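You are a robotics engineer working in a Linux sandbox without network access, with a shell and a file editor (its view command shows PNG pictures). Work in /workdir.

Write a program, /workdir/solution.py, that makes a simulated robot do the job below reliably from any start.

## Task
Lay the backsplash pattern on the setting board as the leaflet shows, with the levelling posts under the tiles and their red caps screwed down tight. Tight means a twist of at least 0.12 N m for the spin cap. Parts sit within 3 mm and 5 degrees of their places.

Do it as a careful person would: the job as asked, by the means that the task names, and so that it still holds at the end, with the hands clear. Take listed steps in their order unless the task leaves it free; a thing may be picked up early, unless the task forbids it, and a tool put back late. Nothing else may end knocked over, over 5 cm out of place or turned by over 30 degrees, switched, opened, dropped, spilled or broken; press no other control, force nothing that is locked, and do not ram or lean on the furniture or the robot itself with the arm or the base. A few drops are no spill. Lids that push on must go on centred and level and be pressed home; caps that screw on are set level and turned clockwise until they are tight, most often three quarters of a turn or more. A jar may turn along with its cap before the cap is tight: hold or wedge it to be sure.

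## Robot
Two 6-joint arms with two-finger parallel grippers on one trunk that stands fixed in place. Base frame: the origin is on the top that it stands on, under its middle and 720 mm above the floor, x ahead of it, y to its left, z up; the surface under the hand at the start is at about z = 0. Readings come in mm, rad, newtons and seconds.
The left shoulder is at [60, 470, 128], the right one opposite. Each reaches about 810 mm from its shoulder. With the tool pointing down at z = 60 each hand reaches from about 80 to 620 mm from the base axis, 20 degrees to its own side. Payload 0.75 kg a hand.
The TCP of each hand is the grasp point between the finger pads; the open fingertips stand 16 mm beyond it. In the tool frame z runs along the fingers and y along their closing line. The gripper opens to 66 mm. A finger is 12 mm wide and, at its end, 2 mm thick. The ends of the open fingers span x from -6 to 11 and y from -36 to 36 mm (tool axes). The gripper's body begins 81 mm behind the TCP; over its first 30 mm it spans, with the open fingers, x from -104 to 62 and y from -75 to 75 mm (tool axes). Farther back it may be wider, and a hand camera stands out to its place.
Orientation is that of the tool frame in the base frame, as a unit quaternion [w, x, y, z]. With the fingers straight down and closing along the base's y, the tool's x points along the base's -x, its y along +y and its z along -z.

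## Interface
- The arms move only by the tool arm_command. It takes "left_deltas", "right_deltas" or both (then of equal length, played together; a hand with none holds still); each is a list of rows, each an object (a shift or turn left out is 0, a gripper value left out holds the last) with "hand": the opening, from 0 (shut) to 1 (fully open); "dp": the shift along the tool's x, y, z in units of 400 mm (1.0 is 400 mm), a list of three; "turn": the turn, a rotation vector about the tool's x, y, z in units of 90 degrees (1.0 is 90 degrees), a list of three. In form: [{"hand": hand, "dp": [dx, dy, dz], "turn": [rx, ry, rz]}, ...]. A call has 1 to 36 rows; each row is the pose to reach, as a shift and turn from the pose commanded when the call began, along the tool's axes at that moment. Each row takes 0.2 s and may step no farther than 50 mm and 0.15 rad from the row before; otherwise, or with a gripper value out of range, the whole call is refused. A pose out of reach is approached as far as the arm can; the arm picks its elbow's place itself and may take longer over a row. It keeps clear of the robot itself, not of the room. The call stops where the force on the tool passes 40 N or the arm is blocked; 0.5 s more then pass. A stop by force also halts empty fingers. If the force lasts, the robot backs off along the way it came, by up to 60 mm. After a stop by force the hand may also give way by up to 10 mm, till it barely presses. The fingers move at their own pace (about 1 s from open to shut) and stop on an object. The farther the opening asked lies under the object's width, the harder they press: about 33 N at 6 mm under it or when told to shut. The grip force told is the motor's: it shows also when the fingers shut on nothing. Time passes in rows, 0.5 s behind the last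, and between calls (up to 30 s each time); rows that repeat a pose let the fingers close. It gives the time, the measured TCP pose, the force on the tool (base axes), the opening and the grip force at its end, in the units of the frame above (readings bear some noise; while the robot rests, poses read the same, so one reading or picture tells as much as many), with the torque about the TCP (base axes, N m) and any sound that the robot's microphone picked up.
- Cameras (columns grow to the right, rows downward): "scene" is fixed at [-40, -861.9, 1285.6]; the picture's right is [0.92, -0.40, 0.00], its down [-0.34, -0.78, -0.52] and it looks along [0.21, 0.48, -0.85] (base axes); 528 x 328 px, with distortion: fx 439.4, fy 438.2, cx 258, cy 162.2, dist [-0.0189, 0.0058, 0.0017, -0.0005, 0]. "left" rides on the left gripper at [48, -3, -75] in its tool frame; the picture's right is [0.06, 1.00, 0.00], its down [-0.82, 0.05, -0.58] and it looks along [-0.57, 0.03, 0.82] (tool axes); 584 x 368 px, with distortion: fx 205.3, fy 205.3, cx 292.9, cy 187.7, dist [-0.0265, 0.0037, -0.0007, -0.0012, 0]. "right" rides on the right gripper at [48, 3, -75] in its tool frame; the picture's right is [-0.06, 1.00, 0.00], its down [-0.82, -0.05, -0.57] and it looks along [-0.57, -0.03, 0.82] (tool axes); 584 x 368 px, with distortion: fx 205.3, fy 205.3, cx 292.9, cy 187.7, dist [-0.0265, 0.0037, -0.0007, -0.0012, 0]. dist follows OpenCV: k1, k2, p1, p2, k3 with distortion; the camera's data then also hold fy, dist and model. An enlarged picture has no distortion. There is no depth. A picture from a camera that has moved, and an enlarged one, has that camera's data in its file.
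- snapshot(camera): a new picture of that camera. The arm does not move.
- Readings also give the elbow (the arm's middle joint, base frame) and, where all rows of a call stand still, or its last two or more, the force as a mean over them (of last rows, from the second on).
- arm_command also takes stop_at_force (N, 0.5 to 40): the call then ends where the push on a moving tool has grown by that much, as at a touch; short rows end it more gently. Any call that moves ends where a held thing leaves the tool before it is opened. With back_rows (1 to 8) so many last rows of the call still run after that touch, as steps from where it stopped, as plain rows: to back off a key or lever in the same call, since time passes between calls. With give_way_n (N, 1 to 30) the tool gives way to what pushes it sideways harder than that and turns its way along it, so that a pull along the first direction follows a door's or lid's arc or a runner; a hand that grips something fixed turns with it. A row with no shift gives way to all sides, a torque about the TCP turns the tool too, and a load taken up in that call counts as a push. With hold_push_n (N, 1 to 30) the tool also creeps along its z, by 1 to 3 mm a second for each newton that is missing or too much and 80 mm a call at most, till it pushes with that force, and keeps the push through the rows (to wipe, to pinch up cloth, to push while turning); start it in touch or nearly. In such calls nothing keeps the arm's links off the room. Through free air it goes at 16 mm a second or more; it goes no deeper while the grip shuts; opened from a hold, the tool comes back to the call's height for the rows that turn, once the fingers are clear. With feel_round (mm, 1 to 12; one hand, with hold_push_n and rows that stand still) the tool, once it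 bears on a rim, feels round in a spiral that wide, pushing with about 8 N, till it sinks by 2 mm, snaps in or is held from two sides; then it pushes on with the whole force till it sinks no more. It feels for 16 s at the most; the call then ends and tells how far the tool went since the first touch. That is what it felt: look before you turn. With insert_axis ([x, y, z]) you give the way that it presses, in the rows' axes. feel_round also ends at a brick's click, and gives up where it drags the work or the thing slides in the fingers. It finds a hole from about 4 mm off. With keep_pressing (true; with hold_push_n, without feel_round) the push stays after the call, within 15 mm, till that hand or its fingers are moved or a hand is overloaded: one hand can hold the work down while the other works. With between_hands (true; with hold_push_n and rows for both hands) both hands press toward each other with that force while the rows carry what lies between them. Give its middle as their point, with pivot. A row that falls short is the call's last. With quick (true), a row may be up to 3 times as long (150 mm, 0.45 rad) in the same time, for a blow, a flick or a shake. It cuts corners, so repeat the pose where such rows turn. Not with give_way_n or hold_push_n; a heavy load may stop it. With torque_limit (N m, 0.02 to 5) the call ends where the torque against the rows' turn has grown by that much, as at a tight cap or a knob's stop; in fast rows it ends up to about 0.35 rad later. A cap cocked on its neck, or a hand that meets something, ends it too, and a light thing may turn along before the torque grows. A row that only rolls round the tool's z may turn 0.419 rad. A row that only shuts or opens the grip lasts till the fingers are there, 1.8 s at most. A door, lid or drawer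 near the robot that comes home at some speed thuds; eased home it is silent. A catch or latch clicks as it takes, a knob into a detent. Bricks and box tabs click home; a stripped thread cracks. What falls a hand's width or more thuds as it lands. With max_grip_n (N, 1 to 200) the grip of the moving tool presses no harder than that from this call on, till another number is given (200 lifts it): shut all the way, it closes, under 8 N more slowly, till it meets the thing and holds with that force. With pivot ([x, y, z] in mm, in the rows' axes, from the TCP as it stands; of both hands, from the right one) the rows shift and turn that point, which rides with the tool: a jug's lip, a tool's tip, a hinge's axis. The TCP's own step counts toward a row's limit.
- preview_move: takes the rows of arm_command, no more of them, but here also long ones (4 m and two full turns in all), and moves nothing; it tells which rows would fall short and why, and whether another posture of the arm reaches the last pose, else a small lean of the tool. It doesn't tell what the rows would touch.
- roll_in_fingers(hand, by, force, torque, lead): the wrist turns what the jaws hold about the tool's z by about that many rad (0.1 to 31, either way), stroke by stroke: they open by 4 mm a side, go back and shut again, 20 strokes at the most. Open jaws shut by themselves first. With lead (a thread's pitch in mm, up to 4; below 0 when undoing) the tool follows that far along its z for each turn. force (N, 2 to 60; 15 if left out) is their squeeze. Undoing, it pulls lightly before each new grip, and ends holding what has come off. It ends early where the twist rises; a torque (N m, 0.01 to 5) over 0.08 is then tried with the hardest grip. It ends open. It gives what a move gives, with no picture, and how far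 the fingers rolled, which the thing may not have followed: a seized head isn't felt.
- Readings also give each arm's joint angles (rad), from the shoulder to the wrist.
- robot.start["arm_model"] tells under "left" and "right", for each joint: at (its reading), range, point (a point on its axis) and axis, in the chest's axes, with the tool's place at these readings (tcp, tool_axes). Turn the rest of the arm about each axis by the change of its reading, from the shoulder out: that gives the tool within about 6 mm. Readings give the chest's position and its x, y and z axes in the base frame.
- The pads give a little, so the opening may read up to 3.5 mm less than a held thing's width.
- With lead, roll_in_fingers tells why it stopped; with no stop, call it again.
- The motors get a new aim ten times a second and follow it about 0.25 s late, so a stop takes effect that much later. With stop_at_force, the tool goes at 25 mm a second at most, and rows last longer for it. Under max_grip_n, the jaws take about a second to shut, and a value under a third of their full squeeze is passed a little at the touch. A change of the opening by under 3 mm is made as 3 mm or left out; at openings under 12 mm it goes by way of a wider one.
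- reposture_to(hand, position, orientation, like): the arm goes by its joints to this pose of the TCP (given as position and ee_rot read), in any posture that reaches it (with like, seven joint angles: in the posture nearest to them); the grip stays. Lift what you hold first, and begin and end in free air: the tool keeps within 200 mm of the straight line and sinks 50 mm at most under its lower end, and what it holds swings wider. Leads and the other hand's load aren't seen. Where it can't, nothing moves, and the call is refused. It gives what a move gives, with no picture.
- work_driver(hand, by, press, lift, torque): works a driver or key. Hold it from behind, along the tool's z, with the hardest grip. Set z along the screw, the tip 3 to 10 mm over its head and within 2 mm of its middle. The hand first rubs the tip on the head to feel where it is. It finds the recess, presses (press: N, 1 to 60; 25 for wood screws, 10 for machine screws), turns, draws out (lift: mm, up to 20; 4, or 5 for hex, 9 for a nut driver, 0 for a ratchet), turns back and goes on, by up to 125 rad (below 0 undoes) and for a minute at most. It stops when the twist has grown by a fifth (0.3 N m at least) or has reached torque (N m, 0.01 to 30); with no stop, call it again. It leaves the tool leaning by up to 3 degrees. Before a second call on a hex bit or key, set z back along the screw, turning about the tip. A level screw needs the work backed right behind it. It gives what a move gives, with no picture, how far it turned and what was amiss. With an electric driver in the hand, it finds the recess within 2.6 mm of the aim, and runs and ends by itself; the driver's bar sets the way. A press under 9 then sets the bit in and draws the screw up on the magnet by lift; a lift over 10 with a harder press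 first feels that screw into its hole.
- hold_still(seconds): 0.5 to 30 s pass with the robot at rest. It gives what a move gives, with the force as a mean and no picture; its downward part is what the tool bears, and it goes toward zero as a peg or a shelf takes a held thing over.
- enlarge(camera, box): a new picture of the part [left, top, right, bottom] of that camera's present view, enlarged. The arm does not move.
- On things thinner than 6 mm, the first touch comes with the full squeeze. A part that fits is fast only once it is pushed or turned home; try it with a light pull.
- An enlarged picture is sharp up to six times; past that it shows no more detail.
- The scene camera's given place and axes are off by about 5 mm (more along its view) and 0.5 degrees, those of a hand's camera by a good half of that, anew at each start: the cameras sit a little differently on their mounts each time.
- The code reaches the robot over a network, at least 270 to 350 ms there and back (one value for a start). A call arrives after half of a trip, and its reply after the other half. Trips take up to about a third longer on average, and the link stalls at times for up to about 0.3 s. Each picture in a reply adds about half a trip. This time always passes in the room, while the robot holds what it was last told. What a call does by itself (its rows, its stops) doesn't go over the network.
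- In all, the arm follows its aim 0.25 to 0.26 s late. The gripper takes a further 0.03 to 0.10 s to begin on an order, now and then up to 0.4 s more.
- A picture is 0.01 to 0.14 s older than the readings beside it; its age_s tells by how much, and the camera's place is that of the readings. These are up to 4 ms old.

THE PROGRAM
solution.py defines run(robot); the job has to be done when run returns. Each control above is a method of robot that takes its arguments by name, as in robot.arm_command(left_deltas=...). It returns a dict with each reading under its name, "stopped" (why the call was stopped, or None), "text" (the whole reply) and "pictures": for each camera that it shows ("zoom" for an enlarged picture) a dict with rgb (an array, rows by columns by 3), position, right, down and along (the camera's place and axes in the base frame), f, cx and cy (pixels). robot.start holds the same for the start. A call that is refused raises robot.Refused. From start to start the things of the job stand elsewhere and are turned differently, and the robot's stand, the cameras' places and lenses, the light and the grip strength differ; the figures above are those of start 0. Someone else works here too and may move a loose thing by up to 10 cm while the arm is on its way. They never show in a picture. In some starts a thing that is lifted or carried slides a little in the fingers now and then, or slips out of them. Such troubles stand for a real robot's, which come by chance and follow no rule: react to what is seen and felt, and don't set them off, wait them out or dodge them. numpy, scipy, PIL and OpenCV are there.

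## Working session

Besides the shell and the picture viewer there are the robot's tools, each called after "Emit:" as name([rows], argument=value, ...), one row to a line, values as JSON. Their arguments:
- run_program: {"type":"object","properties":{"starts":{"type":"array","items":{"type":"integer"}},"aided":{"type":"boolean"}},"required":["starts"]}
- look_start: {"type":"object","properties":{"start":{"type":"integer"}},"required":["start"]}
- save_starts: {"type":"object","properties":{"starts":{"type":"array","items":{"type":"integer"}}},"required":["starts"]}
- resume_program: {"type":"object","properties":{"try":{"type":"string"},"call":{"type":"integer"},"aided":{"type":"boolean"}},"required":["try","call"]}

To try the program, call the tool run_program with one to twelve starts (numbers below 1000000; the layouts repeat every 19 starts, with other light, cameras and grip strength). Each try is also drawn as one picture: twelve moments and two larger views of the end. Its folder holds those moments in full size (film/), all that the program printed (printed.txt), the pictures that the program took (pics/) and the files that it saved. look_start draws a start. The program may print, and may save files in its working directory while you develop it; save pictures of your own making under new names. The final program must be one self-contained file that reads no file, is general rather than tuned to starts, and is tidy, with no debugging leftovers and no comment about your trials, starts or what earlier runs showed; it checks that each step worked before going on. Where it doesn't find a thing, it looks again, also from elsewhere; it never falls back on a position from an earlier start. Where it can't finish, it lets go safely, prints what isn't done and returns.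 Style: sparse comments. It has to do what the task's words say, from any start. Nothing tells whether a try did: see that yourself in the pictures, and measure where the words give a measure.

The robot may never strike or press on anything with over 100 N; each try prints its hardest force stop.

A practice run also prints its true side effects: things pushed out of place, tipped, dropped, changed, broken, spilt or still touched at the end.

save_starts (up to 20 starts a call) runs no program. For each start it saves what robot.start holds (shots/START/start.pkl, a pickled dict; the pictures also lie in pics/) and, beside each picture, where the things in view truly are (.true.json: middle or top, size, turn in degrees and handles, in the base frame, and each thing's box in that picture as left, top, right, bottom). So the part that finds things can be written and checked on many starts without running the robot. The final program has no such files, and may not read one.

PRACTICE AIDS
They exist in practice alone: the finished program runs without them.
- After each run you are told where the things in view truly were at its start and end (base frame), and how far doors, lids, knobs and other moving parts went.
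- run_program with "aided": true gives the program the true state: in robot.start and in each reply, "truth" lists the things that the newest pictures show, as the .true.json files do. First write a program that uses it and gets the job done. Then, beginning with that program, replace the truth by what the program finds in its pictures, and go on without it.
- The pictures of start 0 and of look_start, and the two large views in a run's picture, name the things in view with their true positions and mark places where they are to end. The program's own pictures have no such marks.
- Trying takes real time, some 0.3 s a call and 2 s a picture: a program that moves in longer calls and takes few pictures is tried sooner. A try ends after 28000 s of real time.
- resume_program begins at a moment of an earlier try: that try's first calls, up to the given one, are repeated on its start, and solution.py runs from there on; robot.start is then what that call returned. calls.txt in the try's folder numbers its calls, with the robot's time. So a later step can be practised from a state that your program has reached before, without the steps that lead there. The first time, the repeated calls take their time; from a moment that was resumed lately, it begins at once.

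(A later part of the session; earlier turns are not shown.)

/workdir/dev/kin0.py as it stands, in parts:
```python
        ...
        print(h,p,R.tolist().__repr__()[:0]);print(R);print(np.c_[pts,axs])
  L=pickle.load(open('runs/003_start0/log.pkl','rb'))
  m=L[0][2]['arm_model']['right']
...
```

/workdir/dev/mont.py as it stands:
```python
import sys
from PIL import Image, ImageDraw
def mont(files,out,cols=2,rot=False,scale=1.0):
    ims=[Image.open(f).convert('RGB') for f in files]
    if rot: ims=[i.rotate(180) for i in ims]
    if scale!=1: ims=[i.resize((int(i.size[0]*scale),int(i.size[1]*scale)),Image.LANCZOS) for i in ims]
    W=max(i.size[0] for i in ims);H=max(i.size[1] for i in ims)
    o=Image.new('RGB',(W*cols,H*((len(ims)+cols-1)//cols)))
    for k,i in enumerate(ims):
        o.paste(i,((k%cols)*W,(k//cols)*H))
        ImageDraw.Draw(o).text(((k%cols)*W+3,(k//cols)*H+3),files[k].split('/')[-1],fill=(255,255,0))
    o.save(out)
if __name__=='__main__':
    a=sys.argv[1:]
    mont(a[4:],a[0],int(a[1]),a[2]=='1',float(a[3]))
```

View /tmp/m.png

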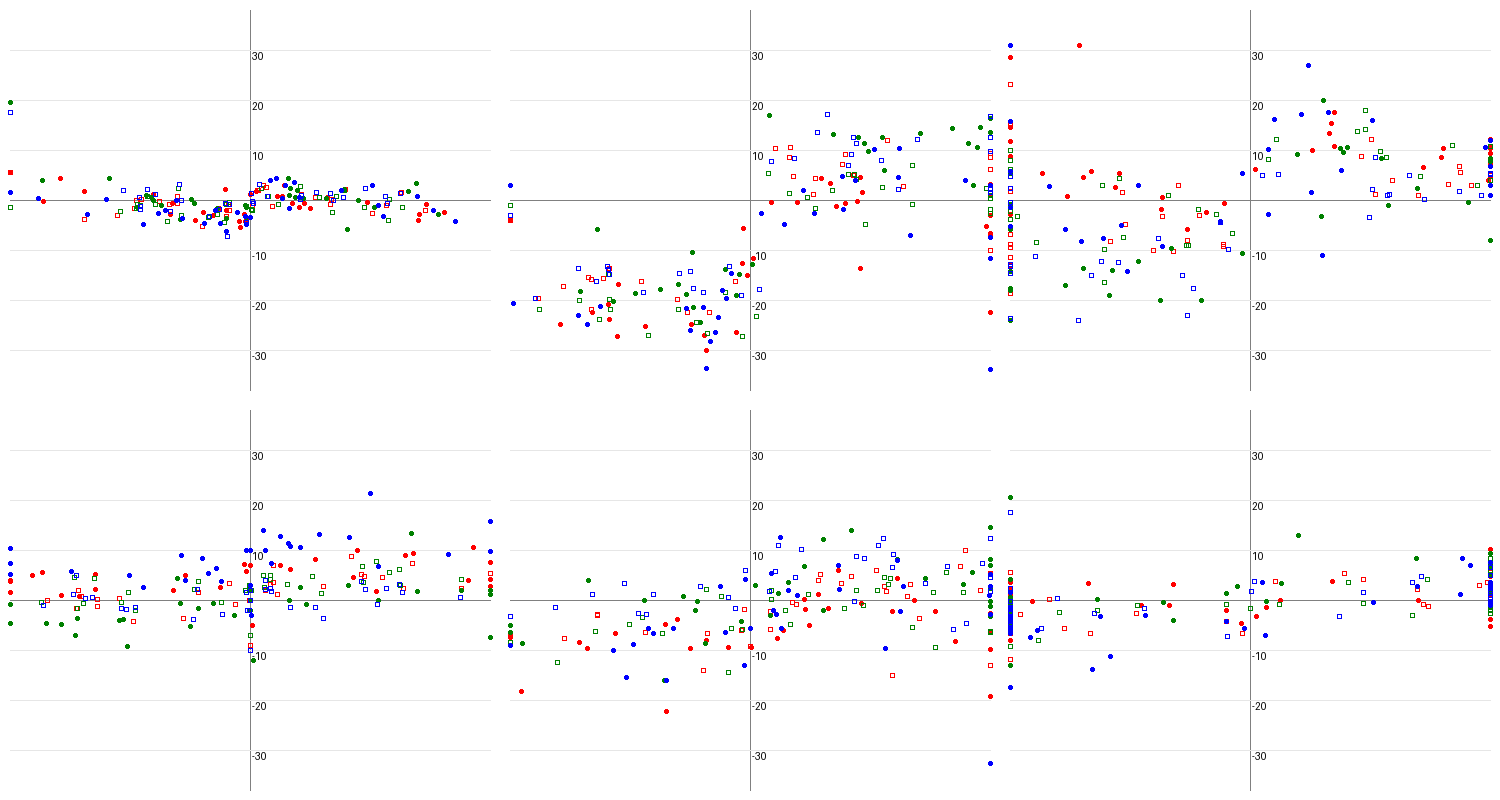

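```bash
cd /workdir; mkdir -p src; cat > src/10_geom.py <<'EOF'
import cv2
import numpy as np
from scipy import ndimage
from scipy.optimize import least_squares
from scipy.spatial.transform import Rotation

UP = np.array([0.0, 0.0, 1.0])


# ---------------------------------------------------------------- poses

def rot(axis, angle):
    c, s = np.cos(angle), np.sin(angle)
    i, j = (axis + 1) % 3, (axis + 2) % 3
    R = np.eye(3)
    R[i, i] = R[j, j] = c
    R[j, i], R[i, j] = s, -s
    return R


def pose(R=None, p=(0, 0, 0)):
    T = np.eye(4)
    if R is not None:
        T[:3, :3] = R
    T[:3, 3] = p
    return T


def flat(x, y, z=0.0, yaw=0.0):
    return pose(rot(2, yaw), (x, y, z))


def inv(T):
    return pose(T[:3, :3].T, -T[:3, :3].T @ T[:3, 3])


def apply(T, X):
    return np.asarray(X, float) @ T[:3, :3].T + T[:3, 3]


def twist(v):
    return pose(Rotation.from_rotvec(v[3:]).as_matrix(), v[:3])


def untwist(T):
    return np.r_[T[:3, 3], Rotation.from_matrix(T[:3, :3]).as_rotvec()]


def raised(T, dz):
    return flat(0, 0, dz) @ T


def yaw_of(T):
    return np.arctan2(T[1, 0], T[0, 0])


def tilt_of(T):
    return np.arccos(np.clip(T[2, 2], -1, 1))


def wrap(angle, period=2 * np.pi):
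    return (angle + period / 2) % period - period / 2


def pointing_down(p, yaw=0.0, lean=0.0):
    """Tool pose; the camera looks along yaw and a positive lean takes the wrist backwards."""
    return pose(rot(2, yaw) @ rot(1, -lean) @ np.diag([-1.0, 1.0, -1.0]), p)

EOF
cat > src/20_arm.py <<'EOF'

# ---------------------------------------------------------------- arms

SIDE = {'left': -1, 'right': 1}
UPPER_ARM, FOREARM, HAND = np.array([59.55, 0.0, 300.0]), 300.0, 199.8
OPEN = 66.0
FRICTION = np.array([3.3, 12.0, 7.0, 3.0, 4.0, 3.5]) * 1e-3
SAG = np.array([0.0, -8.0, 0.0, 0.0, 0.0, 0.0]) * 1e-3


def shoulder(name):
    return np.array([60.0, -470.0 * SIDE[name], 128.0])


def forward(name, q):
    s = SIDE[name]
    base = rot(2, s * q[0])
    fore = base @ rot(1, q[1] + q[2])
    R = fore @ rot(2, s * q[3]) @ rot(1, q[4]) @ rot(2, s * q[5])
    return pose(R, shoulder(name) + base @ rot(1, q[1]) @ UPPER_ARM + fore[:, 2] * FOREARM + R[:, 2] * HAND)


def inverse(name, T, bend=0.2):
    """Joint angles for a tool pose, or None; bend is the least bend of the elbow."""
    s = SIDE[name]
    w = T[:3, 3] - T[:3, 2] * HAND - shoulder(name)
    upper, crank = np.linalg.norm(UPPER_ARM), np.arctan2(UPPER_ARM[0], UPPER_ARM[2])
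    c = (w @ w - upper ** 2 - FOREARM ** 2) / (2 * upper * FOREARM)
    if not -0.9 < c < np.cos(bend):
        return None
    e = np.arccos(c)
    turn = np.arctan2(w[1], w[0])
    lift = np.arctan2(np.hypot(w[0], w[1]), w[2]) - np.arctan2(FOREARM * np.sin(e), upper + FOREARM * np.cos(e))
    M = (rot(2, turn) @ rot(1, lift + e)).T @ T[:3, :3]
    return np.array([s * turn, lift - crank, e + crank, s * np.arctan2(M[1, 2], M[0, 2]),
                     np.arccos(np.clip(M[2, 2], -1, 1)), s * np.arctan2(M[2, 1], -M[2, 0])])


class Arm:
    """One arm. Poses are true ones: the readings with the calibrated joint offsets applied."""

    def __init__(self, robot, name):
        self.robot, self.name = robot, name
        self.offset = np.zeros(6)
        self.lag = np.zeros(6)
        self.read(robot.start)
        self.told_mount = inv(forward(name, self.q)) @ camera_pose(robot.start['pictures'][name])
        self.mount = self.told_mount.copy()

    def read(self, reply):
        self.q = np.delete(reply[self.name + '_joint angles'], 2)
        self.opening = reply[self.name + '_opening']
        self.force = np.array(reply[self.name + '_contact_force'])
        self.reply = reply

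    @property
    def tool(self):
        return forward(self.name, self.q + self.offset)

    def joints(self, T, bend=0.3):
        q = inverse(self.name, T, bend)
        if q is None:
            return None
        q = q - self.offset
        within = abs(q[0]) < 2.6 and -1.5 < q[1] < 1.17 and abs(q[3]) < 1.6 and 0.35 < q[4] < 2.14 and abs(q[5]) < 2.98
        return q if within else None

    def command(self, aims, hand=None, **options):
        """Plays aims (joint angles of the motors) as rows from the present aim."""
        origin = inv(forward(self.name, self.q + self.lag + SAG))
        rows = []
        for q in aims:
            step = untwist(origin @ forward(self.name, q + SAG))
            rows.append({'dp': (step[:3] / 400).tolist(), 'turn': (step[3:] / (np.pi / 2)).tolist()})
            if hand is not None:
                rows[-1]['hand'] = float(np.clip(hand / OPEN, 0, 1))
        self.read(self.robot.arm_command(**{self.name + '_deltas': rows}, **options))
        cut = self.reply['stopped'] is not None or 'out of reach' in self.reply['text']
        self.lag = np.zeros(6) if cut else aims[-1] - self.q
        return not cut

    def follow(self, path, free=True, **options):
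        """Follows joint angles, leading each joint by its friction in the way that it has to go."""
        before, lead, aims = self.q, self.lag, []
        for i, q in enumerate(path):
            ahead = path[min(i + 2, len(path) - 1)] - before
            lead = np.where(np.abs(ahead) > 1.1e-3, np.sign(ahead) * FRICTION, np.clip(lead, -FRICTION, FRICTION))
            aims.append(q + lead)
            before = q
        start = self.q
        done = self.command(aims, **options)
        if done and free:
            moved = (self.q - start) * np.sign(lead) > 2.5e-3
            self.lag = np.where(moved | (np.abs(self.q - start) > 0.03), lead, np.clip(self.lag, -FRICTION, FRICTION))
        return done

    def path(self, goal, speed):
        """Eased joint path that swings round the shoulder with the tool's radius and height blended evenly."""
        start = self.tool
        centre = shoulder(self.name)
        ends = [start[:3, 3] - centre, forward(self.name, goal + self.offset)[:3, 3] - centre]
        ends = np.array([(np.hypot(p[0], p[1]), np.arctan2(p[1], p[0]), p[2]) for p in ends])

        def at(t):
            q = self.q + (goal - self.q) * t
            r, a, z = ends[0] + (ends[1] - ends[0]) * t
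            T = pose(forward(self.name, q + self.offset)[:3, :3], centre + (r * np.cos(a), r * np.sin(a), z))
            exact = inverse(self.name, T, 0.15)
            return q if exact is None else q + wrap(exact - self.offset - q)

        marks = [forward(self.name, at(t)) for t in np.linspace(0, 1, 9)]
        steps = np.array([untwist(inv(a) @ b) for a, b in zip(marks, marks[1:])])
        size = 8 * max(np.linalg.norm(steps[:, :3], axis=1).max() / speed, np.linalg.norm(steps[:, 3:], axis=1).max() / 0.115)
        pace = np.r_[0.5, np.ones(max(int(np.ceil(size)) - 1, 0)), 0.5, 0.2, 0.05]
        return [at(t) for t in np.cumsum(pace) / pace.sum()]

    def move(self, T, speed=34.0, **options):
        goal = self.joints(T, 0.2)
        if goal is None:
            raise Trouble('a pose is out of reach')
        path = self.path(goal, speed)
        while path:
            count = len(path) if len(path) <= 26 else min(26, len(path) - 5)
            if not self.follow(path[:count], **options):
                return False
            path = path[count:]
        return True

    def miss(self, T):
        return T[:3, 3] - self.tool[:3, 3], np.linalg.norm(untwist(inv(self.tool) @ T)[3:])

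    def settle(self, T, across=0.5, height=0.8, tries=6):
        for _ in range(tries):
            shift, angle = self.miss(T)
            if np.hypot(*shift[:2]) < across and abs(shift[2]) < height and angle < 0.012 * max(1, across):
                return True
            if not self.follow([self.joints(T, 0.2)]):
                break
        return False

    def grip(self, width, **options):
        self.command([self.q + self.lag], hand=width, **options)

    def look(self, box=None):
        if box is None:
            picture = self.robot.snapshot(camera=self.name)['pictures'][self.name]
        else:
            picture = self.robot.enlarge(camera=self.name, box=[int(round(b)) for b in box])['pictures']['zoom']
        q = inverse(self.name, camera_pose(picture) @ inv(self.told_mount), 0.02)
        if q is not None and np.abs(wrap(q - self.q)).max() < 0.05:
            self.lag = self.lag - wrap(q - self.q)
            self.q = self.q + wrap(q - self.q)
        return View(picture, self)


class Trouble(Exception):
    pass


def camera_pose(picture):
    u, _, vt = np.linalg.svd(np.c_[picture['right'], picture['down'], picture['along']])
    return pose(u @ vt, picture['position'])

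EOF
cat > dev/rec.py <<'EOF'

import pickle as _pk, time as _tm
np.set_printoptions(precision=2, suppress=True, linewidth=200)
class Rec:
    def __init__(s, robot): s._r = robot; s.start = robot.start; s.Refused = robot.Refused; s.log = [('start', {}, robot.start)]; s.t0 = _tm.time()
    def __getattr__(s, name):
        def f(**k):
            r = getattr(s._r, name)(**k); s.log.append((name, k, r)); return r
        return f
    def note(s, what, *a): s.log.append(('note', what, a))
    def save(s): _pk.dump(s.log, open('log.pkl', 'wb'))
_out = open('out.txt', 'w')
def say(*a): print(*a, file=_out, flush=True)
EOF
cat > dev/p4.py <<'EOF'
class View:
    def __init__(s,p,a): s.p=p
def run(robot):
    robot=Rec(robot); rng=np.random.default_rng(0)
    L,R=Arm(robot,'left'),Arm(robot,'right')
    try:
        R.move(pointing_down([280,-200,200])); L.move(pointing_down([330,60,130])); L.look([180,90,410,210])
        for yaw in (0,np.pi/2):
            L.move(pointing_down([330,60,130],yaw))
            R.move(pointing_down([330,-110,110],np.pi/2,0.9)); R.look([225,120,360,270])
        R.move(pointing_down([280,-200,200])); L.move(pointing_down([250,500,200]))
        R.move(pointing_down([320,-90,110])); R.look([180,90,410,210])
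        for i in range(10):
            while True:
                T=pointing_down([rng.uniform(200,450),rng.uniform(-350,50),95],rng.uniform(-1.6,1.6),rng.uniform(-.3,.3))
                if R.joints(raised(T,40)) is not None and R.joints(T) is not None: break
            R.move(raised(T,40)); say('arr',R.miss(raised(T,40)),R.q[2])
            for dz,sp in ((15,12),(0,6)):
                R.move(raised(T,dz),sp); say('  down',R.miss(raised(T,dz))[0],R.force)
                for k in range(3):
                    R.follow([R.joints(raised(T,dz))]); say('     ',R.miss(raised(T,dz))[0],1000*(R.joints(raised(T,dz))-R.q))
            T=flat(*rng.normal(0,1.2,2))@T
            for k in range(3):
                R.follow([R.joints(T)]); say('  side',R.miss(T)[0],1000*(R.joints(T)-R.q))
            R.move(raised(T,40))
    finally:
        robot.save(); print('real',_tm.time()-robot.t0)
EOF
cat src/10_geom.py src/20_arm.py dev/rec.py dev/p4.py > solution.py
```

```text
(no output)
```

Emit:
run_program(starts=[6], aided=true)

```text
start 6: the program ran to its end; ended at 239 s after 145 calls; force stops 0; side effects: none; picture: runs/005_start6/film.png
truly, at the start (base frame, mm): white long tile middle [246.0, 215.0, 6.0], turned 153.0 degrees; green long tile middle [500.0, -417.0, 6.0], turned 93.0 degrees; orange square tile middle [501.0, 219.0, 6.0], turned -132.0 degrees; blue square tile middle [314.0, -246.0, 6.0], turned 169.0 degrees; white long tile middle [191.0, -284.0, 6.0], turned 29.0 degrees; green long tile middle [349.0, 335.0, 6.0], turned -10.0 degrees; green long tile middle [407.0, 443.0, 6.0], turned 6.0 degrees; orange square tile middle [520.0, 91.0, 6.0], turned 51.0 degrees; white long tile middle [336.0, -519.0, 6.0],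 turned 169.0 degrees; blue pencil trim middle [562.0, 343.0, 10.0], turned -137.0 degrees; blue pencil trim middle [506.0, -148.0, 10.0], turned 103.0 degrees; levelling post middle [487.0, -17.0, 18.0], turned -21.0 degrees; levelling post middle [411.0, -215.0, 18.0], turned -77.0 degrees; levelling post middle [399.0, -302.0, 18.0], turned 109.0 degrees; spin cap middle [134.0, -75.0, 15.0], turned 110.0 degrees; spin cap middle [300.0, -344.0, 15.0], turned 79.0 degrees
truly, at the end (base frame, mm): white long tile middle [246.0, 215.0, 6.0], turned 153.0 degrees; green long tile middle [500.0, -417.0, 6.0], turned 93.0 degrees; orange square tile middle [501.0, 219.0, 6.0], turned -132.0 degrees; blue square tile middle [314.0, -246.0, 6.0], turned 169.0 degrees; white long tile middle [191.0, -284.0, 6.0], turned 29.0 degrees; green long tile middle [349.0, 335.0, 6.0], turned -10.0 degrees; green long tile middle [407.0, 443.0, 6.0], turned 6.0 degrees; orange square tile middle [520.0, 91.0, 6.0], turned 51.0 degrees; white long tile middle [336.0, -519.0, 6.0], turned 169.0 degrees; blue pencil trim middle [562.0, 343.0, 10.0], turned -137.0 degrees; blue pencil trim middle [506.0, -148.0, 10.0], turned 103.0 degrees; levelling post middle [487.0, -17.0, 18.0], turned -21.0 degrees; levelling post middle [411.0, -215.0, 18.0], turned -77.0 degrees; levelling post middle [399.0, -302.0, 18.0], turned 109.0 degrees; spin cap middle [134.0, -75.0, 15.0], turned 110.0 degrees; spin cap middle [369.0, -379.0, 15.0], turned 76.0 degrees
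real 258.744562625885
```

```bash
cd /workdir; ls -l --time-style=full-iso runs/004*/log.pkl | cut -c30-; head -60 runs/005_start6/out.txt; P=runs/005_start6/pics; python3 dev/mont.py /tmp/m.png 2 0 1.3 $P/*zoom.png
```

```text
8093 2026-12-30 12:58:54.062512599 +0000 runs/004_start11/log.pkl
1460 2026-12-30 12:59:01.726512879 +0000 runs/004_start16/log.pkl
0357 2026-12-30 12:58:43.694512220 +0000 runs/004_start6/log.pkl
arr (array([ 0.88, -0.07, -0.74]), np.float64(0.012750451155465442)) 1.895
  down [ 0.57 -0.58  1.05] [ 0.9 -0.5  4.3]
      [ 0.69  0.83 -0.02] [ 0.07  3.26 -3.74  2.03  0.74 -7.25]
      [-1.39  0.54  0.66] [ 5.07 -2.74  0.26 -4.97  2.74 12.75]
      [-0.08 -0.94 -2.15] [-1.93  3.26  3.26  0.03 -2.26 -0.25]
  down [-0.82  0.36  1.58] [-1.1 -0.3  1.6]
      [-0.22  0.41 -1.11] [ 0.07  4.79 -2.14  2.11  2.98 -3.83]
      [ 0.07 -0.43  0.71] [ 0.07 -2.21 -0.14 -2.89  0.98  2.17]
      [-0.11 -0.22 -0.21] [ 1.07 -3.21  4.86 -1.89 -7.02  2.17]
  side [-0.02  0.31 -0.16] [-1.95  3.76 -3.79  5.01  6.13 -8.96]
  side [ 0.05 -0.16 -0.37] [ 0.05  2.76 -2.79 -1.99  4.13  9.04]
  side [-0.18  0.66  0.9 ] [ 2.05 -3.24  1.21  0.01 -2.87  2.04]
arr (array([-1.07,  1.67,  2.87]), np.float64(0.01141001498929426)) 1.328
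  down [-0.74 -1.02  0.15] [1.  0.7 5. ]
      [0.1  0.04 1.81] [-0.65 -3.17 -0.93  1.56  0.95  0.08]
      [0.67 0.29 1.52] [-0.65 -1.17 -2.93 -0.44  0.95  7.08]
      [ 0.2  -1.22 -1.05] [-0.65  0.83  2.07 -2.44  1.95 -4.92]
  down [ 1.13 -0.44 -1.89] [0.6 0.8 3.5]
      [ 0.51 -0.07  0.25] [-0.65 -3.36  5.43 -1.71 -8.16 -1.48]
      [0.02 0.6  3.43] [-0.65 -3.36 -6.57  4.29  6.84 -1.48]
      [ 0.1  -0.14 -1.57] [-0.65  0.64  4.43  0.29 -6.16 -0.48]
  side [-0.53 -0.27 -0.63] [ 0.77  1.5  -0.71 -0.02  3.44  1.17]
  side [0.33 1.17 1.29] [ 0.77  1.5  -6.71 -0.02  3.44 -5.83]
  side [ 0.24  0.59 -0.67] [ 0.77  1.5   0.29 -2.02 -3.56  1.17]
arr (array([ 1.29,  0.51, -0.66]), np.float64(0.01628542223185155)) 1.613
  down [-0.34 -0.31  0.45] [ 0.9 -0.3  3.7]
      [-0.27 -0.71  0.79] [-1.76 -2.03  0.24  0.62  2.38 -3.96]
      [ 1.71  1.35 -1.31] [ 1.24  6.97 -5.76  0.62 -2.62  1.04]
      [-1.62 -0.67  0.51] [ 0.24 -3.03  3.24 -0.38  4.38  1.04]
  down [-0.21 -0.99  0.03] [1.7 0.  4.2]
      [-0.03 -0.93 -0.43] [-1.76  1.14  0.25 -0.9   1.3  -2.95]
      [0.99 0.72 0.78] [ 1.24  1.14 -4.75 -0.9   1.3   1.05]
      [-1.09 -0.13 -1.42] [ 1.24  0.14  5.25 -0.9  -2.7   6.05]
  side [-0.07 -0.02  0.34] [-0.   -2.14  1.64  0.04 -1.83 -3.1 ]
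  side [ 0.2  -0.74 -0.08] [-2.    2.86 -3.36  0.04  5.17  0.9 ]
  side [ 0.41 -0.64  0.05] [-2.    0.86 -1.36  0.04  1.17  0.9 ]
arr (array([ 0.23,  0.72, -0.23]), np.float64(0.010243150759218696)) 1.97
  down [-0.7   0.96  2.28] [-1.1 -2.   2.2]
      [-0.26  0.47 -0.78] [ 0.38  1.5   1.32  2.61 -3.05  3.4 ]
      [ 0.74 -0.83  0.9 ] [-4.62 -0.5  -2.68  2.61  5.95 -6.6 ]
      [-1.17  0.24  0.65] [ 2.38 -1.5  -0.68  0.61  3.95 -1.6 ]
  down [ 2.97 -1.65 -0.05] [-0.6 -0.8  3. ]
      [-2.28  1.67  0.23] [ 5.38 -0.29 -0.02  5.38  1.05 -6.5 ]
      [-0.81 -1.49 -0.6 ] [-2.62 -2.29  4.98  3.38  1.05 -1.5 ]
      [-0.85 -0.18 -1.14] [0.38 1.71 1.98 2.38 0.05 2.5 ]
  side [ 1.09  0.02 -0.15] [ 1.06  1.06 -1.23 -7.07 -2.57 -1.65]
  side [ 0.17  0.13 -0.54] [ 0.06  1.06  0.77 -0.07 -2.57  7.35]
  side [-0.14 -0.16 -0.96] [ 0.06  2.06  0.77 -0.07 -0.57  0.35]
arr (array([ 0.87,  0.01, -0.22]), np.float64(0.005120447055437792)) 1.824
  down [-1.1   0.39  0.34] [-0.5 -0.3  3.4]
      [2.13 0.13 2.57] [-5.58 -0.73 -6.93  5.85  3.82 -5.54]
      [-1.5   0.14 -1.38] [ 3.42 -1.73  7.07 -1.15 -6.18  6.46]
      [-0.19 -1.07 -1.03] [ -3.58   1.27   2.07   3.85   1.82 -10.54]
  down [-0.84 -0.13  0.06] [1.5 0.5 6.2]
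      [0.17 0.36 0.28] [ 3.42 -2.11  1.41 -6.38 -5.24  8.48]
      [0.45 0.28 0.54] [ 1.42 -1.11 -0.59 -3.38 -2.24  4.48]
      [-0.07  0.25 -1.4 ] [-0.58  4.89 -1.59  2.62  1.76  1.48]
  side [ 0.03 -0.8   1.04] [-0.11 -2.96 -0.44 -4.55  3.1  -2.08]
  side [1.04 1.08 1.69] [-0.11 -1.96 -2.44  2.45 -2.9  -2.08]
  side [ 0.11 -0.5  -1.13] [-0.11  4.04 -2.44 -3.55  4.1   4.92]
```

View /tmp/m.png

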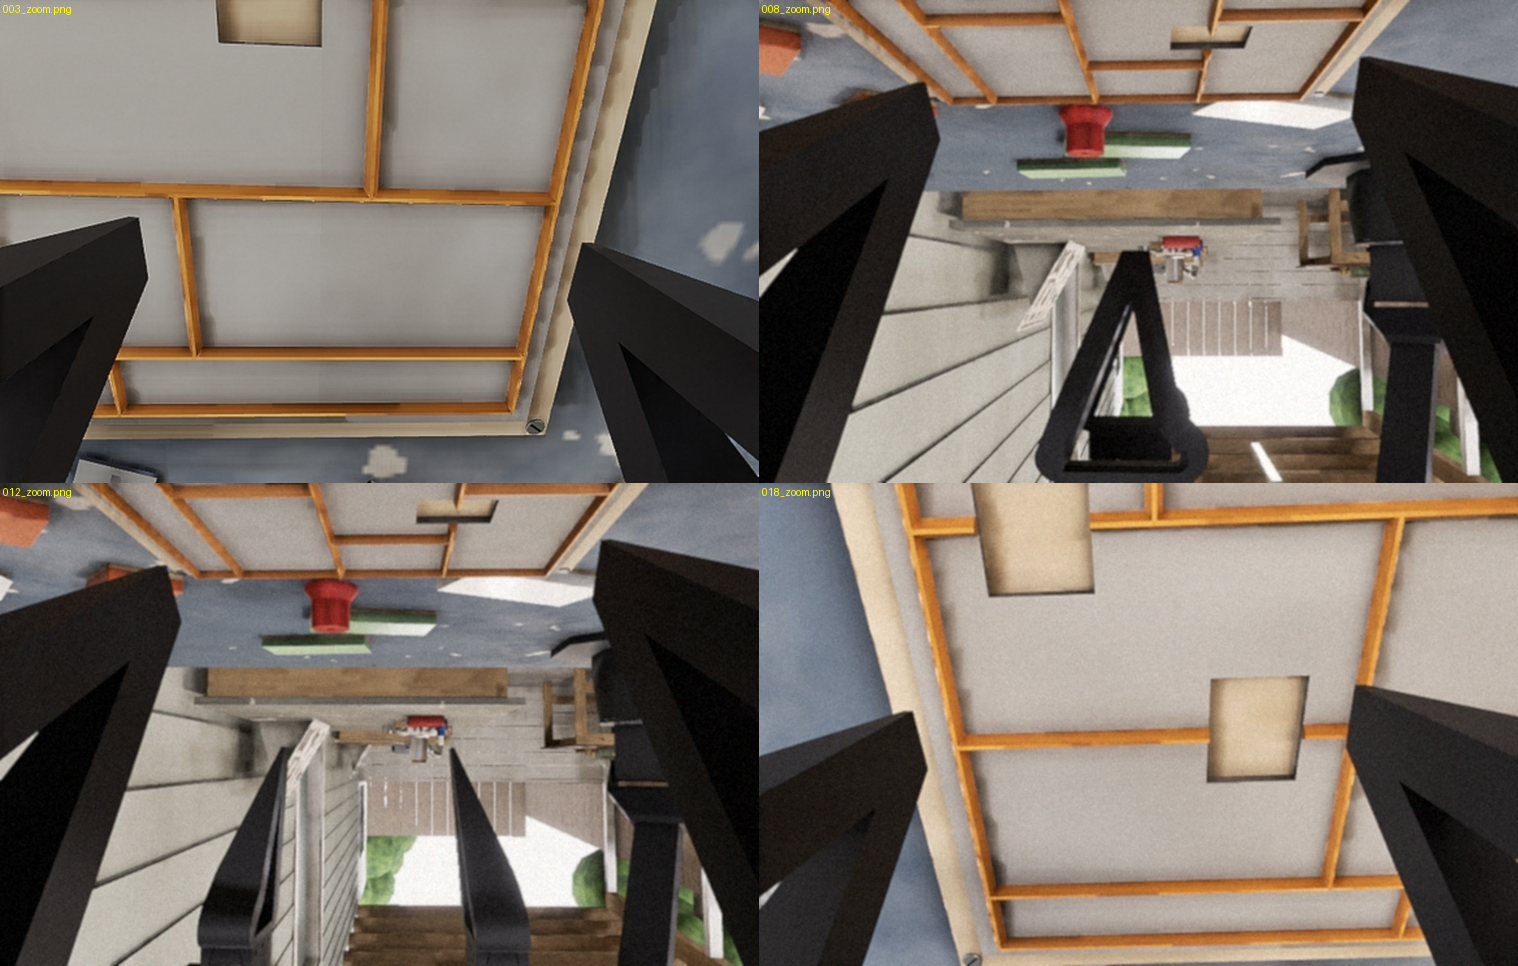

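```bash
cd /workdir; cat > dev/ana5.py <<'EOF'
import sys,pickle
exec(open('src/10_geom.py').read()+open('src/20_arm.py').read())
np.set_printoptions(precision=1,suppress=True,linewidth=200)
L=pickle.load(open(sys.argv[1],'rb')); h='right'
st=L[0][2]; q=np.delete(st[h+'_joint angles'],2)
def seq(x):
    T=pointing_down(np.array(st[h+'_position'])+x[:3])@twist(np.r_[0,0,0,x[3:6]*.001]); qq=q; out=[]; qc=inverse(h,T,0.01)
    for name,k,r in L[1:]:
        if name!='arm_command' or h+'_deltas' not in k: continue
        rows=k[h+'_deltas']; w=rows[-1]
        T=T@twist(np.r_[np.array(w['dp'])*400,np.array(w['turn'])*np.pi/2]); qn=np.delete(r[h+'_joint angles'],2); qc2=inverse(h,T,0.01)
        out.append((len(rows),qc,qc2,qq,qn)); qq=qn; qc=qc2
    return out
f=least_squares(lambda x:np.r_[np.ravel([(o[2]-o[4])*1000/[3,12,8,3,4,4]-x[6:] for o in seq(x)]),x[:6]*.3],np.zeros(12))
print(f.x); S=seq(f.x)
import PIL.Image, PIL.ImageDraw
im=PIL.Image.new('RGB',(1500,800),'white'); d=PIL.ImageDraw.Draw(im)
for j in range(6):
    ox,oy=(j%3)*500+250,(j//3)*400+200
    for v in range(-30,31,5):
        c='grey' if v==0 else (225,225,225)
        d.line([ox-240,oy-v*6,ox+240,oy-v*6],fill=c); d.line([ox+v*8,oy-190,ox+v*8,oy+190],fill=c); d.text((ox+v*8,oy+180),str(v),fill='black')
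    for n,qc,qc2,q0,q1 in S:
        if n==1: x,y,c=(qc2-q0)[j],(q1-q0)[j],'red'
        else: x,y,c=(qc2-q1)[j],np.clip((q1-q0)[j],-.03,.03),'blue'
        x=ox+x*8000;y=oy-y*6000; d.ellipse([x-2,y-2,x+2,y+2],fill=c)
im.save('/tmp/m.png')
EOF
python3 dev/ana5.py runs/005_start6/log.pkl
```

```text
[ 2.2 -1.7  8.2 -3.6 -1.8 -1.2 -2.2 -1.3 -1.1  0.1  0.8 -0.1]
```

View /tmp/m.png

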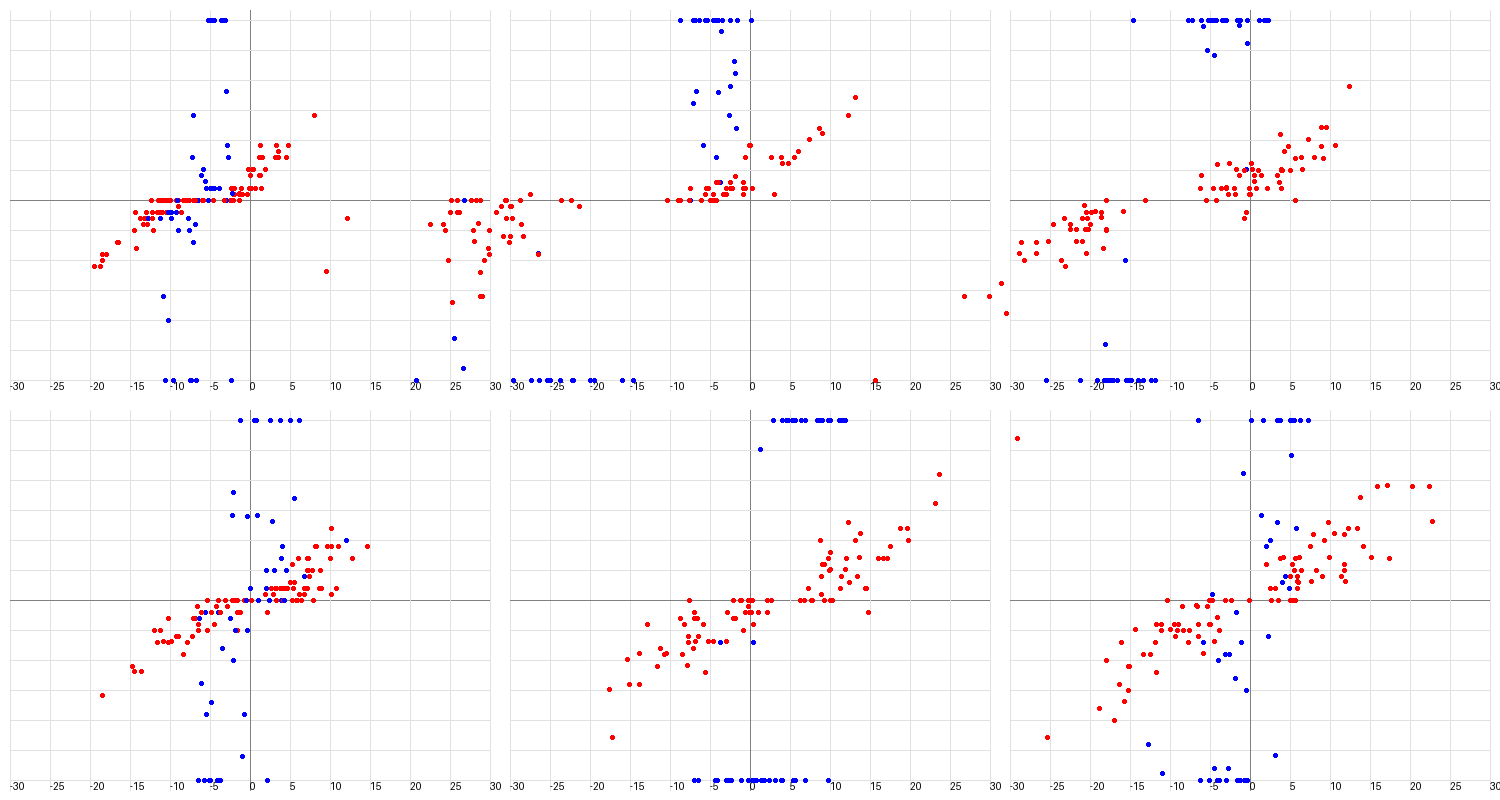

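```bash
cd /workdir; cat > dev/p5.py <<'EOF'
class View:
    def __init__(s,p,a): s.p=p
def run(robot):
    robot=Rec(robot)
    L,R=Arm(robot,'left'),Arm(robot,'right')
    R.move(pointing_down([330,-110,120],1.5)); R.move(pointing_down([330,-110,80],1.5),10); R.look()
    q0=R.q.copy(); c=R.q+R.lag; out=[]
    sc=np.array([1,2.5,1.5,1,1,1])*1e-3
    for s in [1]*8+[-1]*18+[1]*16+[-9,0,0,9,0,0,-5,-2,-2,5,2,2]:
        c=c+s*sc; R.command([c]); qr=R.q.copy(); R.look(); out.append((c-q0,qr-q0,R.q-q0))
    _pk.dump(out,open('st.pkl','wb'))
EOF
cat src/10_geom.py src/20_arm.py dev/rec.py dev/p5.py > solution.py
```

```text
(no output)
```

Emit:
run_program(starts=[6], aided=true)

```text
start 6: the program ran to its end; ended at 89 s after 111 calls; force stops 0; side effects: none; picture: runs/006_start6/film.png
truly, at the start (base frame, mm): white long tile middle [246.0, 215.0, 6.0], turned 153.0 degrees; green long tile middle [500.0, -417.0, 6.0], turned 93.0 degrees; orange square tile middle [501.0, 219.0, 6.0], turned -132.0 degrees; blue square tile middle [314.0, -246.0, 6.0], turned 169.0 degrees; white long tile middle [191.0, -284.0, 6.0], turned 29.0 degrees; green long tile middle [349.0, 335.0, 6.0], turned -10.0 degrees; green long tile middle [407.0, 443.0, 6.0], turned 6.0 degrees; orange square tile middle [520.0, 91.0, 6.0], turned 51.0 degrees; white long tile middle [336.0, -519.0, 6.0], turned 169.0 degrees; blue pencil trim middle [562.0, 343.0, 10.0], turned -137.0 degrees; blue pencil trim middle [506.0, -148.0, 10.0], turned 103.0 degrees; levelling post middle [487.0, -17.0, 18.0], turned -21.0 degrees; levelling post middle [411.0, -215.0, 18.0], turned -77.0 degrees; levelling post middle [399.0, -302.0, 18.0], turned 109.0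 degrees; spin cap middle [134.0, -75.0, 15.0], turned 110.0 degrees; spin cap middle [300.0, -344.0, 15.0], turned 79.0 degrees
truly, at the end (base frame, mm): white long tile middle [246.0, 215.0, 6.0], turned 153.0 degrees; green long tile middle [500.0, -417.0, 6.0], turned 93.0 degrees; orange square tile middle [501.0, 219.0, 6.0], turned -132.0 degrees; blue square tile middle [314.0, -246.0, 6.0], turned 169.0 degrees; white long tile middle [191.0, -284.0, 6.0], turned 29.0 degrees; green long tile middle [349.0, 335.0, 6.0], turned -10.0 degrees; green long tile middle [407.0, 443.0, 6.0], turned 6.0 degrees; orange square tile middle [520.0, 91.0, 6.0], turned 51.0 degrees; white long tile middle [336.0, -519.0, 6.0], turned 169.0 degrees; blue pencil trim middle [562.0, 343.0, 10.0], turned -137.0 degrees; blue pencil trim middle [506.0, -148.0, 10.0], turned 103.0 degrees; levelling post middle [487.0, -17.0, 18.0], turned -21.0 degrees; levelling post middle [411.0, -215.0, 18.0], turned -77.0 degrees; levelling post middle [399.0, -302.0, 18.0], turned 109.0 degrees; spin cap middle [134.0, -75.0, 15.0], turned 110.0 degrees; spin cap middle [300.0, -344.0, 15.0], turned 79.0 degrees
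```

```bash
cd /workdir; python3 - <<'EOF'
import pickle,numpy as np,glob
o=np.array(pickle.load(open(sorted(glob.glob('runs/*/st.pkl'))[-1],'rb')))*1000
import PIL.Image, PIL.ImageDraw
im=PIL.Image.new('RGB',(1500,800),'white'); d=PIL.ImageDraw.Draw(im)
for j in range(6):
    ox,oy=(j%3)*500+20,(j//3)*400+200; k=13/[1,2.5,1.5,1,1,1][j]
    for v in range(-40,41,2 if k>10 else 5):
        if abs(v*k)<195: d.line([ox,oy-v*k,ox+470,oy-v*k],fill=(230,230,230)); d.text((ox-18,oy-v*k-4),str(v),fill='black')
    for m,c in ((0,'black'),(1,'green'),(2,'red')):
        P=[(ox+i*8.5,oy-v*k) for i,v in enumerate(o[:,m,j])]; d.line(P,fill=c)
        for x,y in P: d.ellipse([x-1.5,y-1.5,x+1.5,y+1.5],fill=c)
im.save('/tmp/m.png')
EOF
```

```text
(no output)
```

View /tmp/m.png

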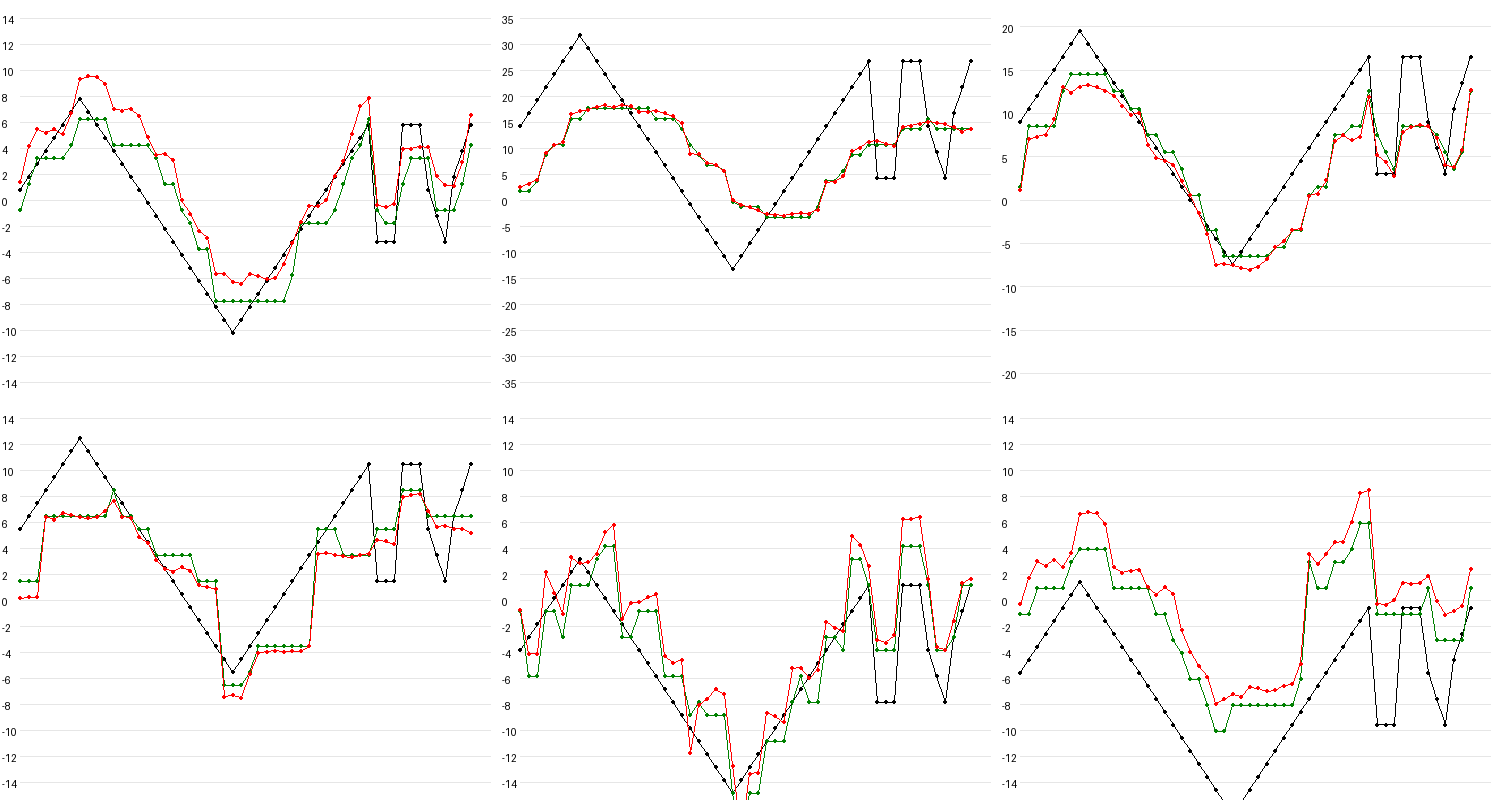

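```bash
cd /workdir
cat > dev/ana6.py <<'EOF'
import sys,pickle
exec(open('src/10_geom.py').read()+open('src/20_arm.py').read())
np.set_printoptions(precision=2,suppress=True,linewidth=200)
D=pickle.load(open('/tmp/cal.pkl','rb'))
for s in D:
  for h in SIDE:
    R=[r for r in D[s] if r['h']==h][:26]
    M0=inv(forward(h,R[1]['q']))@R[1]['cam']
    def res(x): return np.ravel([(inverse(h,r['cam']@inv(M0@twist(x[:6]*[1,1,1,.001,.001,.001])),0.01)-r['q'])*1000-x[6:] for r in R])
    f=least_squares(res,np.zeros(12),loss='soft_l1'); M=M0@twist(f.x[:6]*[1,1,1,.001,.001,.001])
    print(s,h,M[:3,3],np.degrees(untwist(M)[3:]),'bias',f.x[6:],'sd',f.fun.reshape(-1,6).std(0))
EOF
python3 dev/ana6.py
```

```text
6 left [ 47.53  -3.06 -74.34] [-28.16 -26.37  83.31] bias [-0.24 -2.58  2.35 -0.59 -0.31 -3.75] sd [0.88 0.87 2.34 0.79 1.23 0.9 ]
6 right [ 47.71   2.34 -74.88] [-26.99 -28.38  89.66] bias [ 0.47 -2.24  0.39 -0.21  1.04  9.71] sd [0.62 1.47 2.45 1.22 1.89 1.12]
16 left [ 47.5   -2.64 -74.8 ] [-28.12 -26.43  83.55] bias [-0.76 -1.19  2.04 -0.38 -0.41 -2.56] sd [0.83 1.09 1.87 0.74 2.03 1.16]
16 right [ 47.63   3.28 -75.66] [-26.78 -28.75  90.82] bias [ 0.45 -1.85  1.99  0.83 -0.7  -9.16] sd [0.64 1.08 1.55 0.8  1.3  1.17]
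11 left [ 47.48  -3.29 -74.97] [-28.25 -26.3   82.99] bias [  0.    -1.29   2.21  -0.07  -0.11 -11.02] sd [0.82 1.99 3.49 0.61 2.72 1.39]
11 right [ 47.77   3.27 -75.61] [-26.86 -28.65  90.59] bias [-0.49 -1.75  1.69  0.38 -1.25 -5.94] sd [0.75 0.73 1.17 0.72 0.83 0.96]
```

```bash
cd /workdir; cat > src/30_shapes.py <<'EOF'

# ---------------------------------------------------------------- shapes

class Solid:
    """A convex body with points strung along its edges."""

    def __init__(self, corners, gap=2.5, crease=0.55):
        self.corners = np.array(corners, float)
        hull = ConvexHull(self.corners)
        self.planes = np.unique(hull.equations.round(5), axis=0)
        points, ways, faces, lengths = [], [], [], []
        for i, simplex in enumerate(hull.simplices):
            for k, j in enumerate(hull.neighbors[i]):
                if j < i or hull.equations[i, :3] @ hull.equations[j, :3] > 0.9999:
                    continue
                a, b = self.corners[np.delete(simplex, k)]
                length = np.linalg.norm(b - a)
                count = max(1, int(round(length / gap)))
                for t in (np.arange(count) + 0.5) / count:
                    points.append(a + (b - a) * t)
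                    ways.append((b - a) / length)
                    faces.append(hull.equations[[i, j], :3])
                    lengths.append(length / count)
        self.points, self.ways, self.faces = np.array(points), np.array(ways), np.array(faces)
        self.sharp = (self.faces[:, 0] * self.faces[:, 1]).sum(1) < np.cos(crease)

    def hides(self, eye, X, grow=0.0):
        """Whether the body lies between the eye and the points (all in its own frame)."""
        start = self.planes[:, :3] @ eye + self.planes[:, 3] - grow
        rate = (X - eye) @ self.planes[:, :3].T
        t = -start / np.where(np.abs(rate) < 1e-9, 1e-9, rate)
        enter = np.where(rate < 0, t, 0).max(1)
        leave = np.where(rate >= 0, t, 1).min(1)
        return enter < np.minimum(leave, 1)


def box(x, y, z0, z1):
    return [(a * x / 2, b * y / 2, z) for a in (-1, 1) for b in (-1, 1) for z in (z0, z1)]


def turned(profile, sides=32):
    angles = np.arange(sides) * 2 * np.pi / sides
    return [(r * np.cos(a), r * np.sin(a), z) for r, z in profile for a in angles]


class Shape:
    """A part as convex solids. Its frame has z up from the middle of its foot; the fingers close along y."""

    def __init__(self, name, solids, size, period):
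        self.name, self.solids, self.size, self.period = name, solids, np.array(size, float), period

    def edges(self, eye):
        """Points, directions and outline flags of the edges seen from the eye."""
        found = []
        for solid in self.solids:
            front = np.einsum('nkc,nc->nk', solid.faces, eye - solid.points) > 0
            outline = front[:, 0] != front[:, 1]
            seen = outline | (front.all(1) & solid.sharp)
            for other in self.solids:
                if other is not solid:
                    seen &= ~other.hides(eye, solid.points, -0.15)
                    outline &= ~other.hides(eye, eye + (solid.points - eye) * 3)
            found.append((solid.points[seen], solid.ways[seen], outline[seen]))
        return [np.concatenate(column) for column in zip(*found)]

    def hides(self, eye, X, grow=0.0):
        return np.any([solid.hides(eye, X, grow) for solid in self.solids], axis=0)


def trim_corners():
    arc = [(9 * np.cos(a), 11 + 9 * np.sin(a)) for a in np.linspace(0, np.pi, 15)]
    return [(x, y, z) for x in (-63.75, 63.75) for y, z in arc + [(-9, 0), (9, 0)]]


BLADE = box(17, 4, 2, 11) + box(9, 4, 14, 14)[::2]
LONG = Shape('long tile', [Solid(box(101, 48, 0, 12))], (101, 48, 12), np.pi)
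SQUARE = Shape('square tile', [Solid(box(48, 48, 0, 12), 2.0)], (48, 48, 12), np.pi / 2)
TRIM = Shape('pencil trim', [Solid(trim_corners())], (127.5, 18, 20), np.pi)
POST = Shape('levelling post', [Solid(box(24, 30, 0, 2), 1.5), Solid(BLADE, 1.5),
                                Solid(turned([(2, 14), (2, 35.5), (1.3, 36.5)], 12), 1.2, 1.0)], (24, 30, 36.5), np.pi)
CAP = Shape('spin cap', [Solid(turned([(19, 0), (19, 3), (13, 10)], 48), 2.5, 1.0),
                         Solid(turned([(13, 10), (13, 30)], 40), 2.0)], (38, 38, 30), 0.0)


def finger(side, opening):
    corners = [(-6, 0, 16), (6, 0, 16), (-6, 2, 16), (6, 2, 16), (-18, 0, -70), (42, 0, -70), (-18, 30, -70), (42, 30, -70)]
    return np.array([(x, side * (opening / 2 + y), z) for x, y, z in corners])

EOF
sed -i 's/^from scipy.spatial.transform import Rotation/from scipy.spatial import ConvexHull\nfrom scipy.spatial.transform import Rotation/' src/10_geom.py
cat > dev/draw.py <<'EOF'
def draw(view,shape,T,img=None,k=2,col=None):
    """T in camera frame"""
    if img is None: img=cv2.resize(view.rgb,None,fx=k,fy=k,interpolation=cv2.INTER_CUBIC)
    P,D,o=shape.edges(inv(T)[:3,3])
    for u,oo in zip(view.pixels(apply(T,P)),o):
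        if np.abs(u).max()<5000: cv2.circle(img,(int(round(((u[0]+.5)*k-.5)*16)),int(round(((u[1]+.5)*k-.5)*16))),14,col or ((0,255,0) if oo else (255,255,0)),-1,cv2.LINE_AA,4)
    return img
def sheet(ims,out='/tmp/m.png',cols=3):
    H=max(i.shape[0] for i in ims);W=max(i.shape[1] for i in ims); o=np.zeros((H*((len(ims)+cols-1)//cols),W*cols,3),np.uint8)
    for n,i in enumerate(ims): o[n//cols*H:n//cols*H+i.shape[0],n%cols*W:n%cols*W+i.shape[1]]=i
    cv2.imwrite(out,o[...,::-1])
EOF
cat > /tmp/t.py <<'EOF'
import pickle,numpy as np,cv2
L=pickle.load(open('runs/003_start0/log.pkl','rb'))
Z=[r['pictures']['zoom'] for n,k,r in L if n=='enlarge']
ims=[]
for i,(x,y) in ((1,(275,140)),(2,(282,130)),(4,(272,135))):
    pass
def crop(i,box,k):
    im=Z[i]['rgb'][box[1]:box[3],box[0]:box[2]]; im=cv2.resize(im,None,fx=k,fy=k,interpolation=cv2.INTER_CUBIC).copy()
    for x in range((box[0]+19)//20*20,box[2],20): cv2.putText(im,str(x),(int((x-box[0]+.5)*k)-10,12),0,.35,(255,255,0)); cv2.line(im,(int((x-box[0]+.5)*k),14),(int((x-box[0]+.5)*k),22),(255,255,0))
    for y in range((box[1]+19)//20*20,box[3],20): cv2.putText(im,str(y),(0,int((y-box[1]+.5)*k)+4),0,.35,(255,255,0)); cv2.line(im,(24,int((y-box[1]+.5)*k)),(32,int((y-box[1]+.5)*k)),(255,255,0))
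    return im
exec(open('dev/draw.py').read())
sheet([crop(1,(180,20,370,240),3),crop(2,(200,20,390,240),3),crop(4,(175,20,365,260),3)])
EOF
python3 /tmp/t.py
```

```text
(no output)
```

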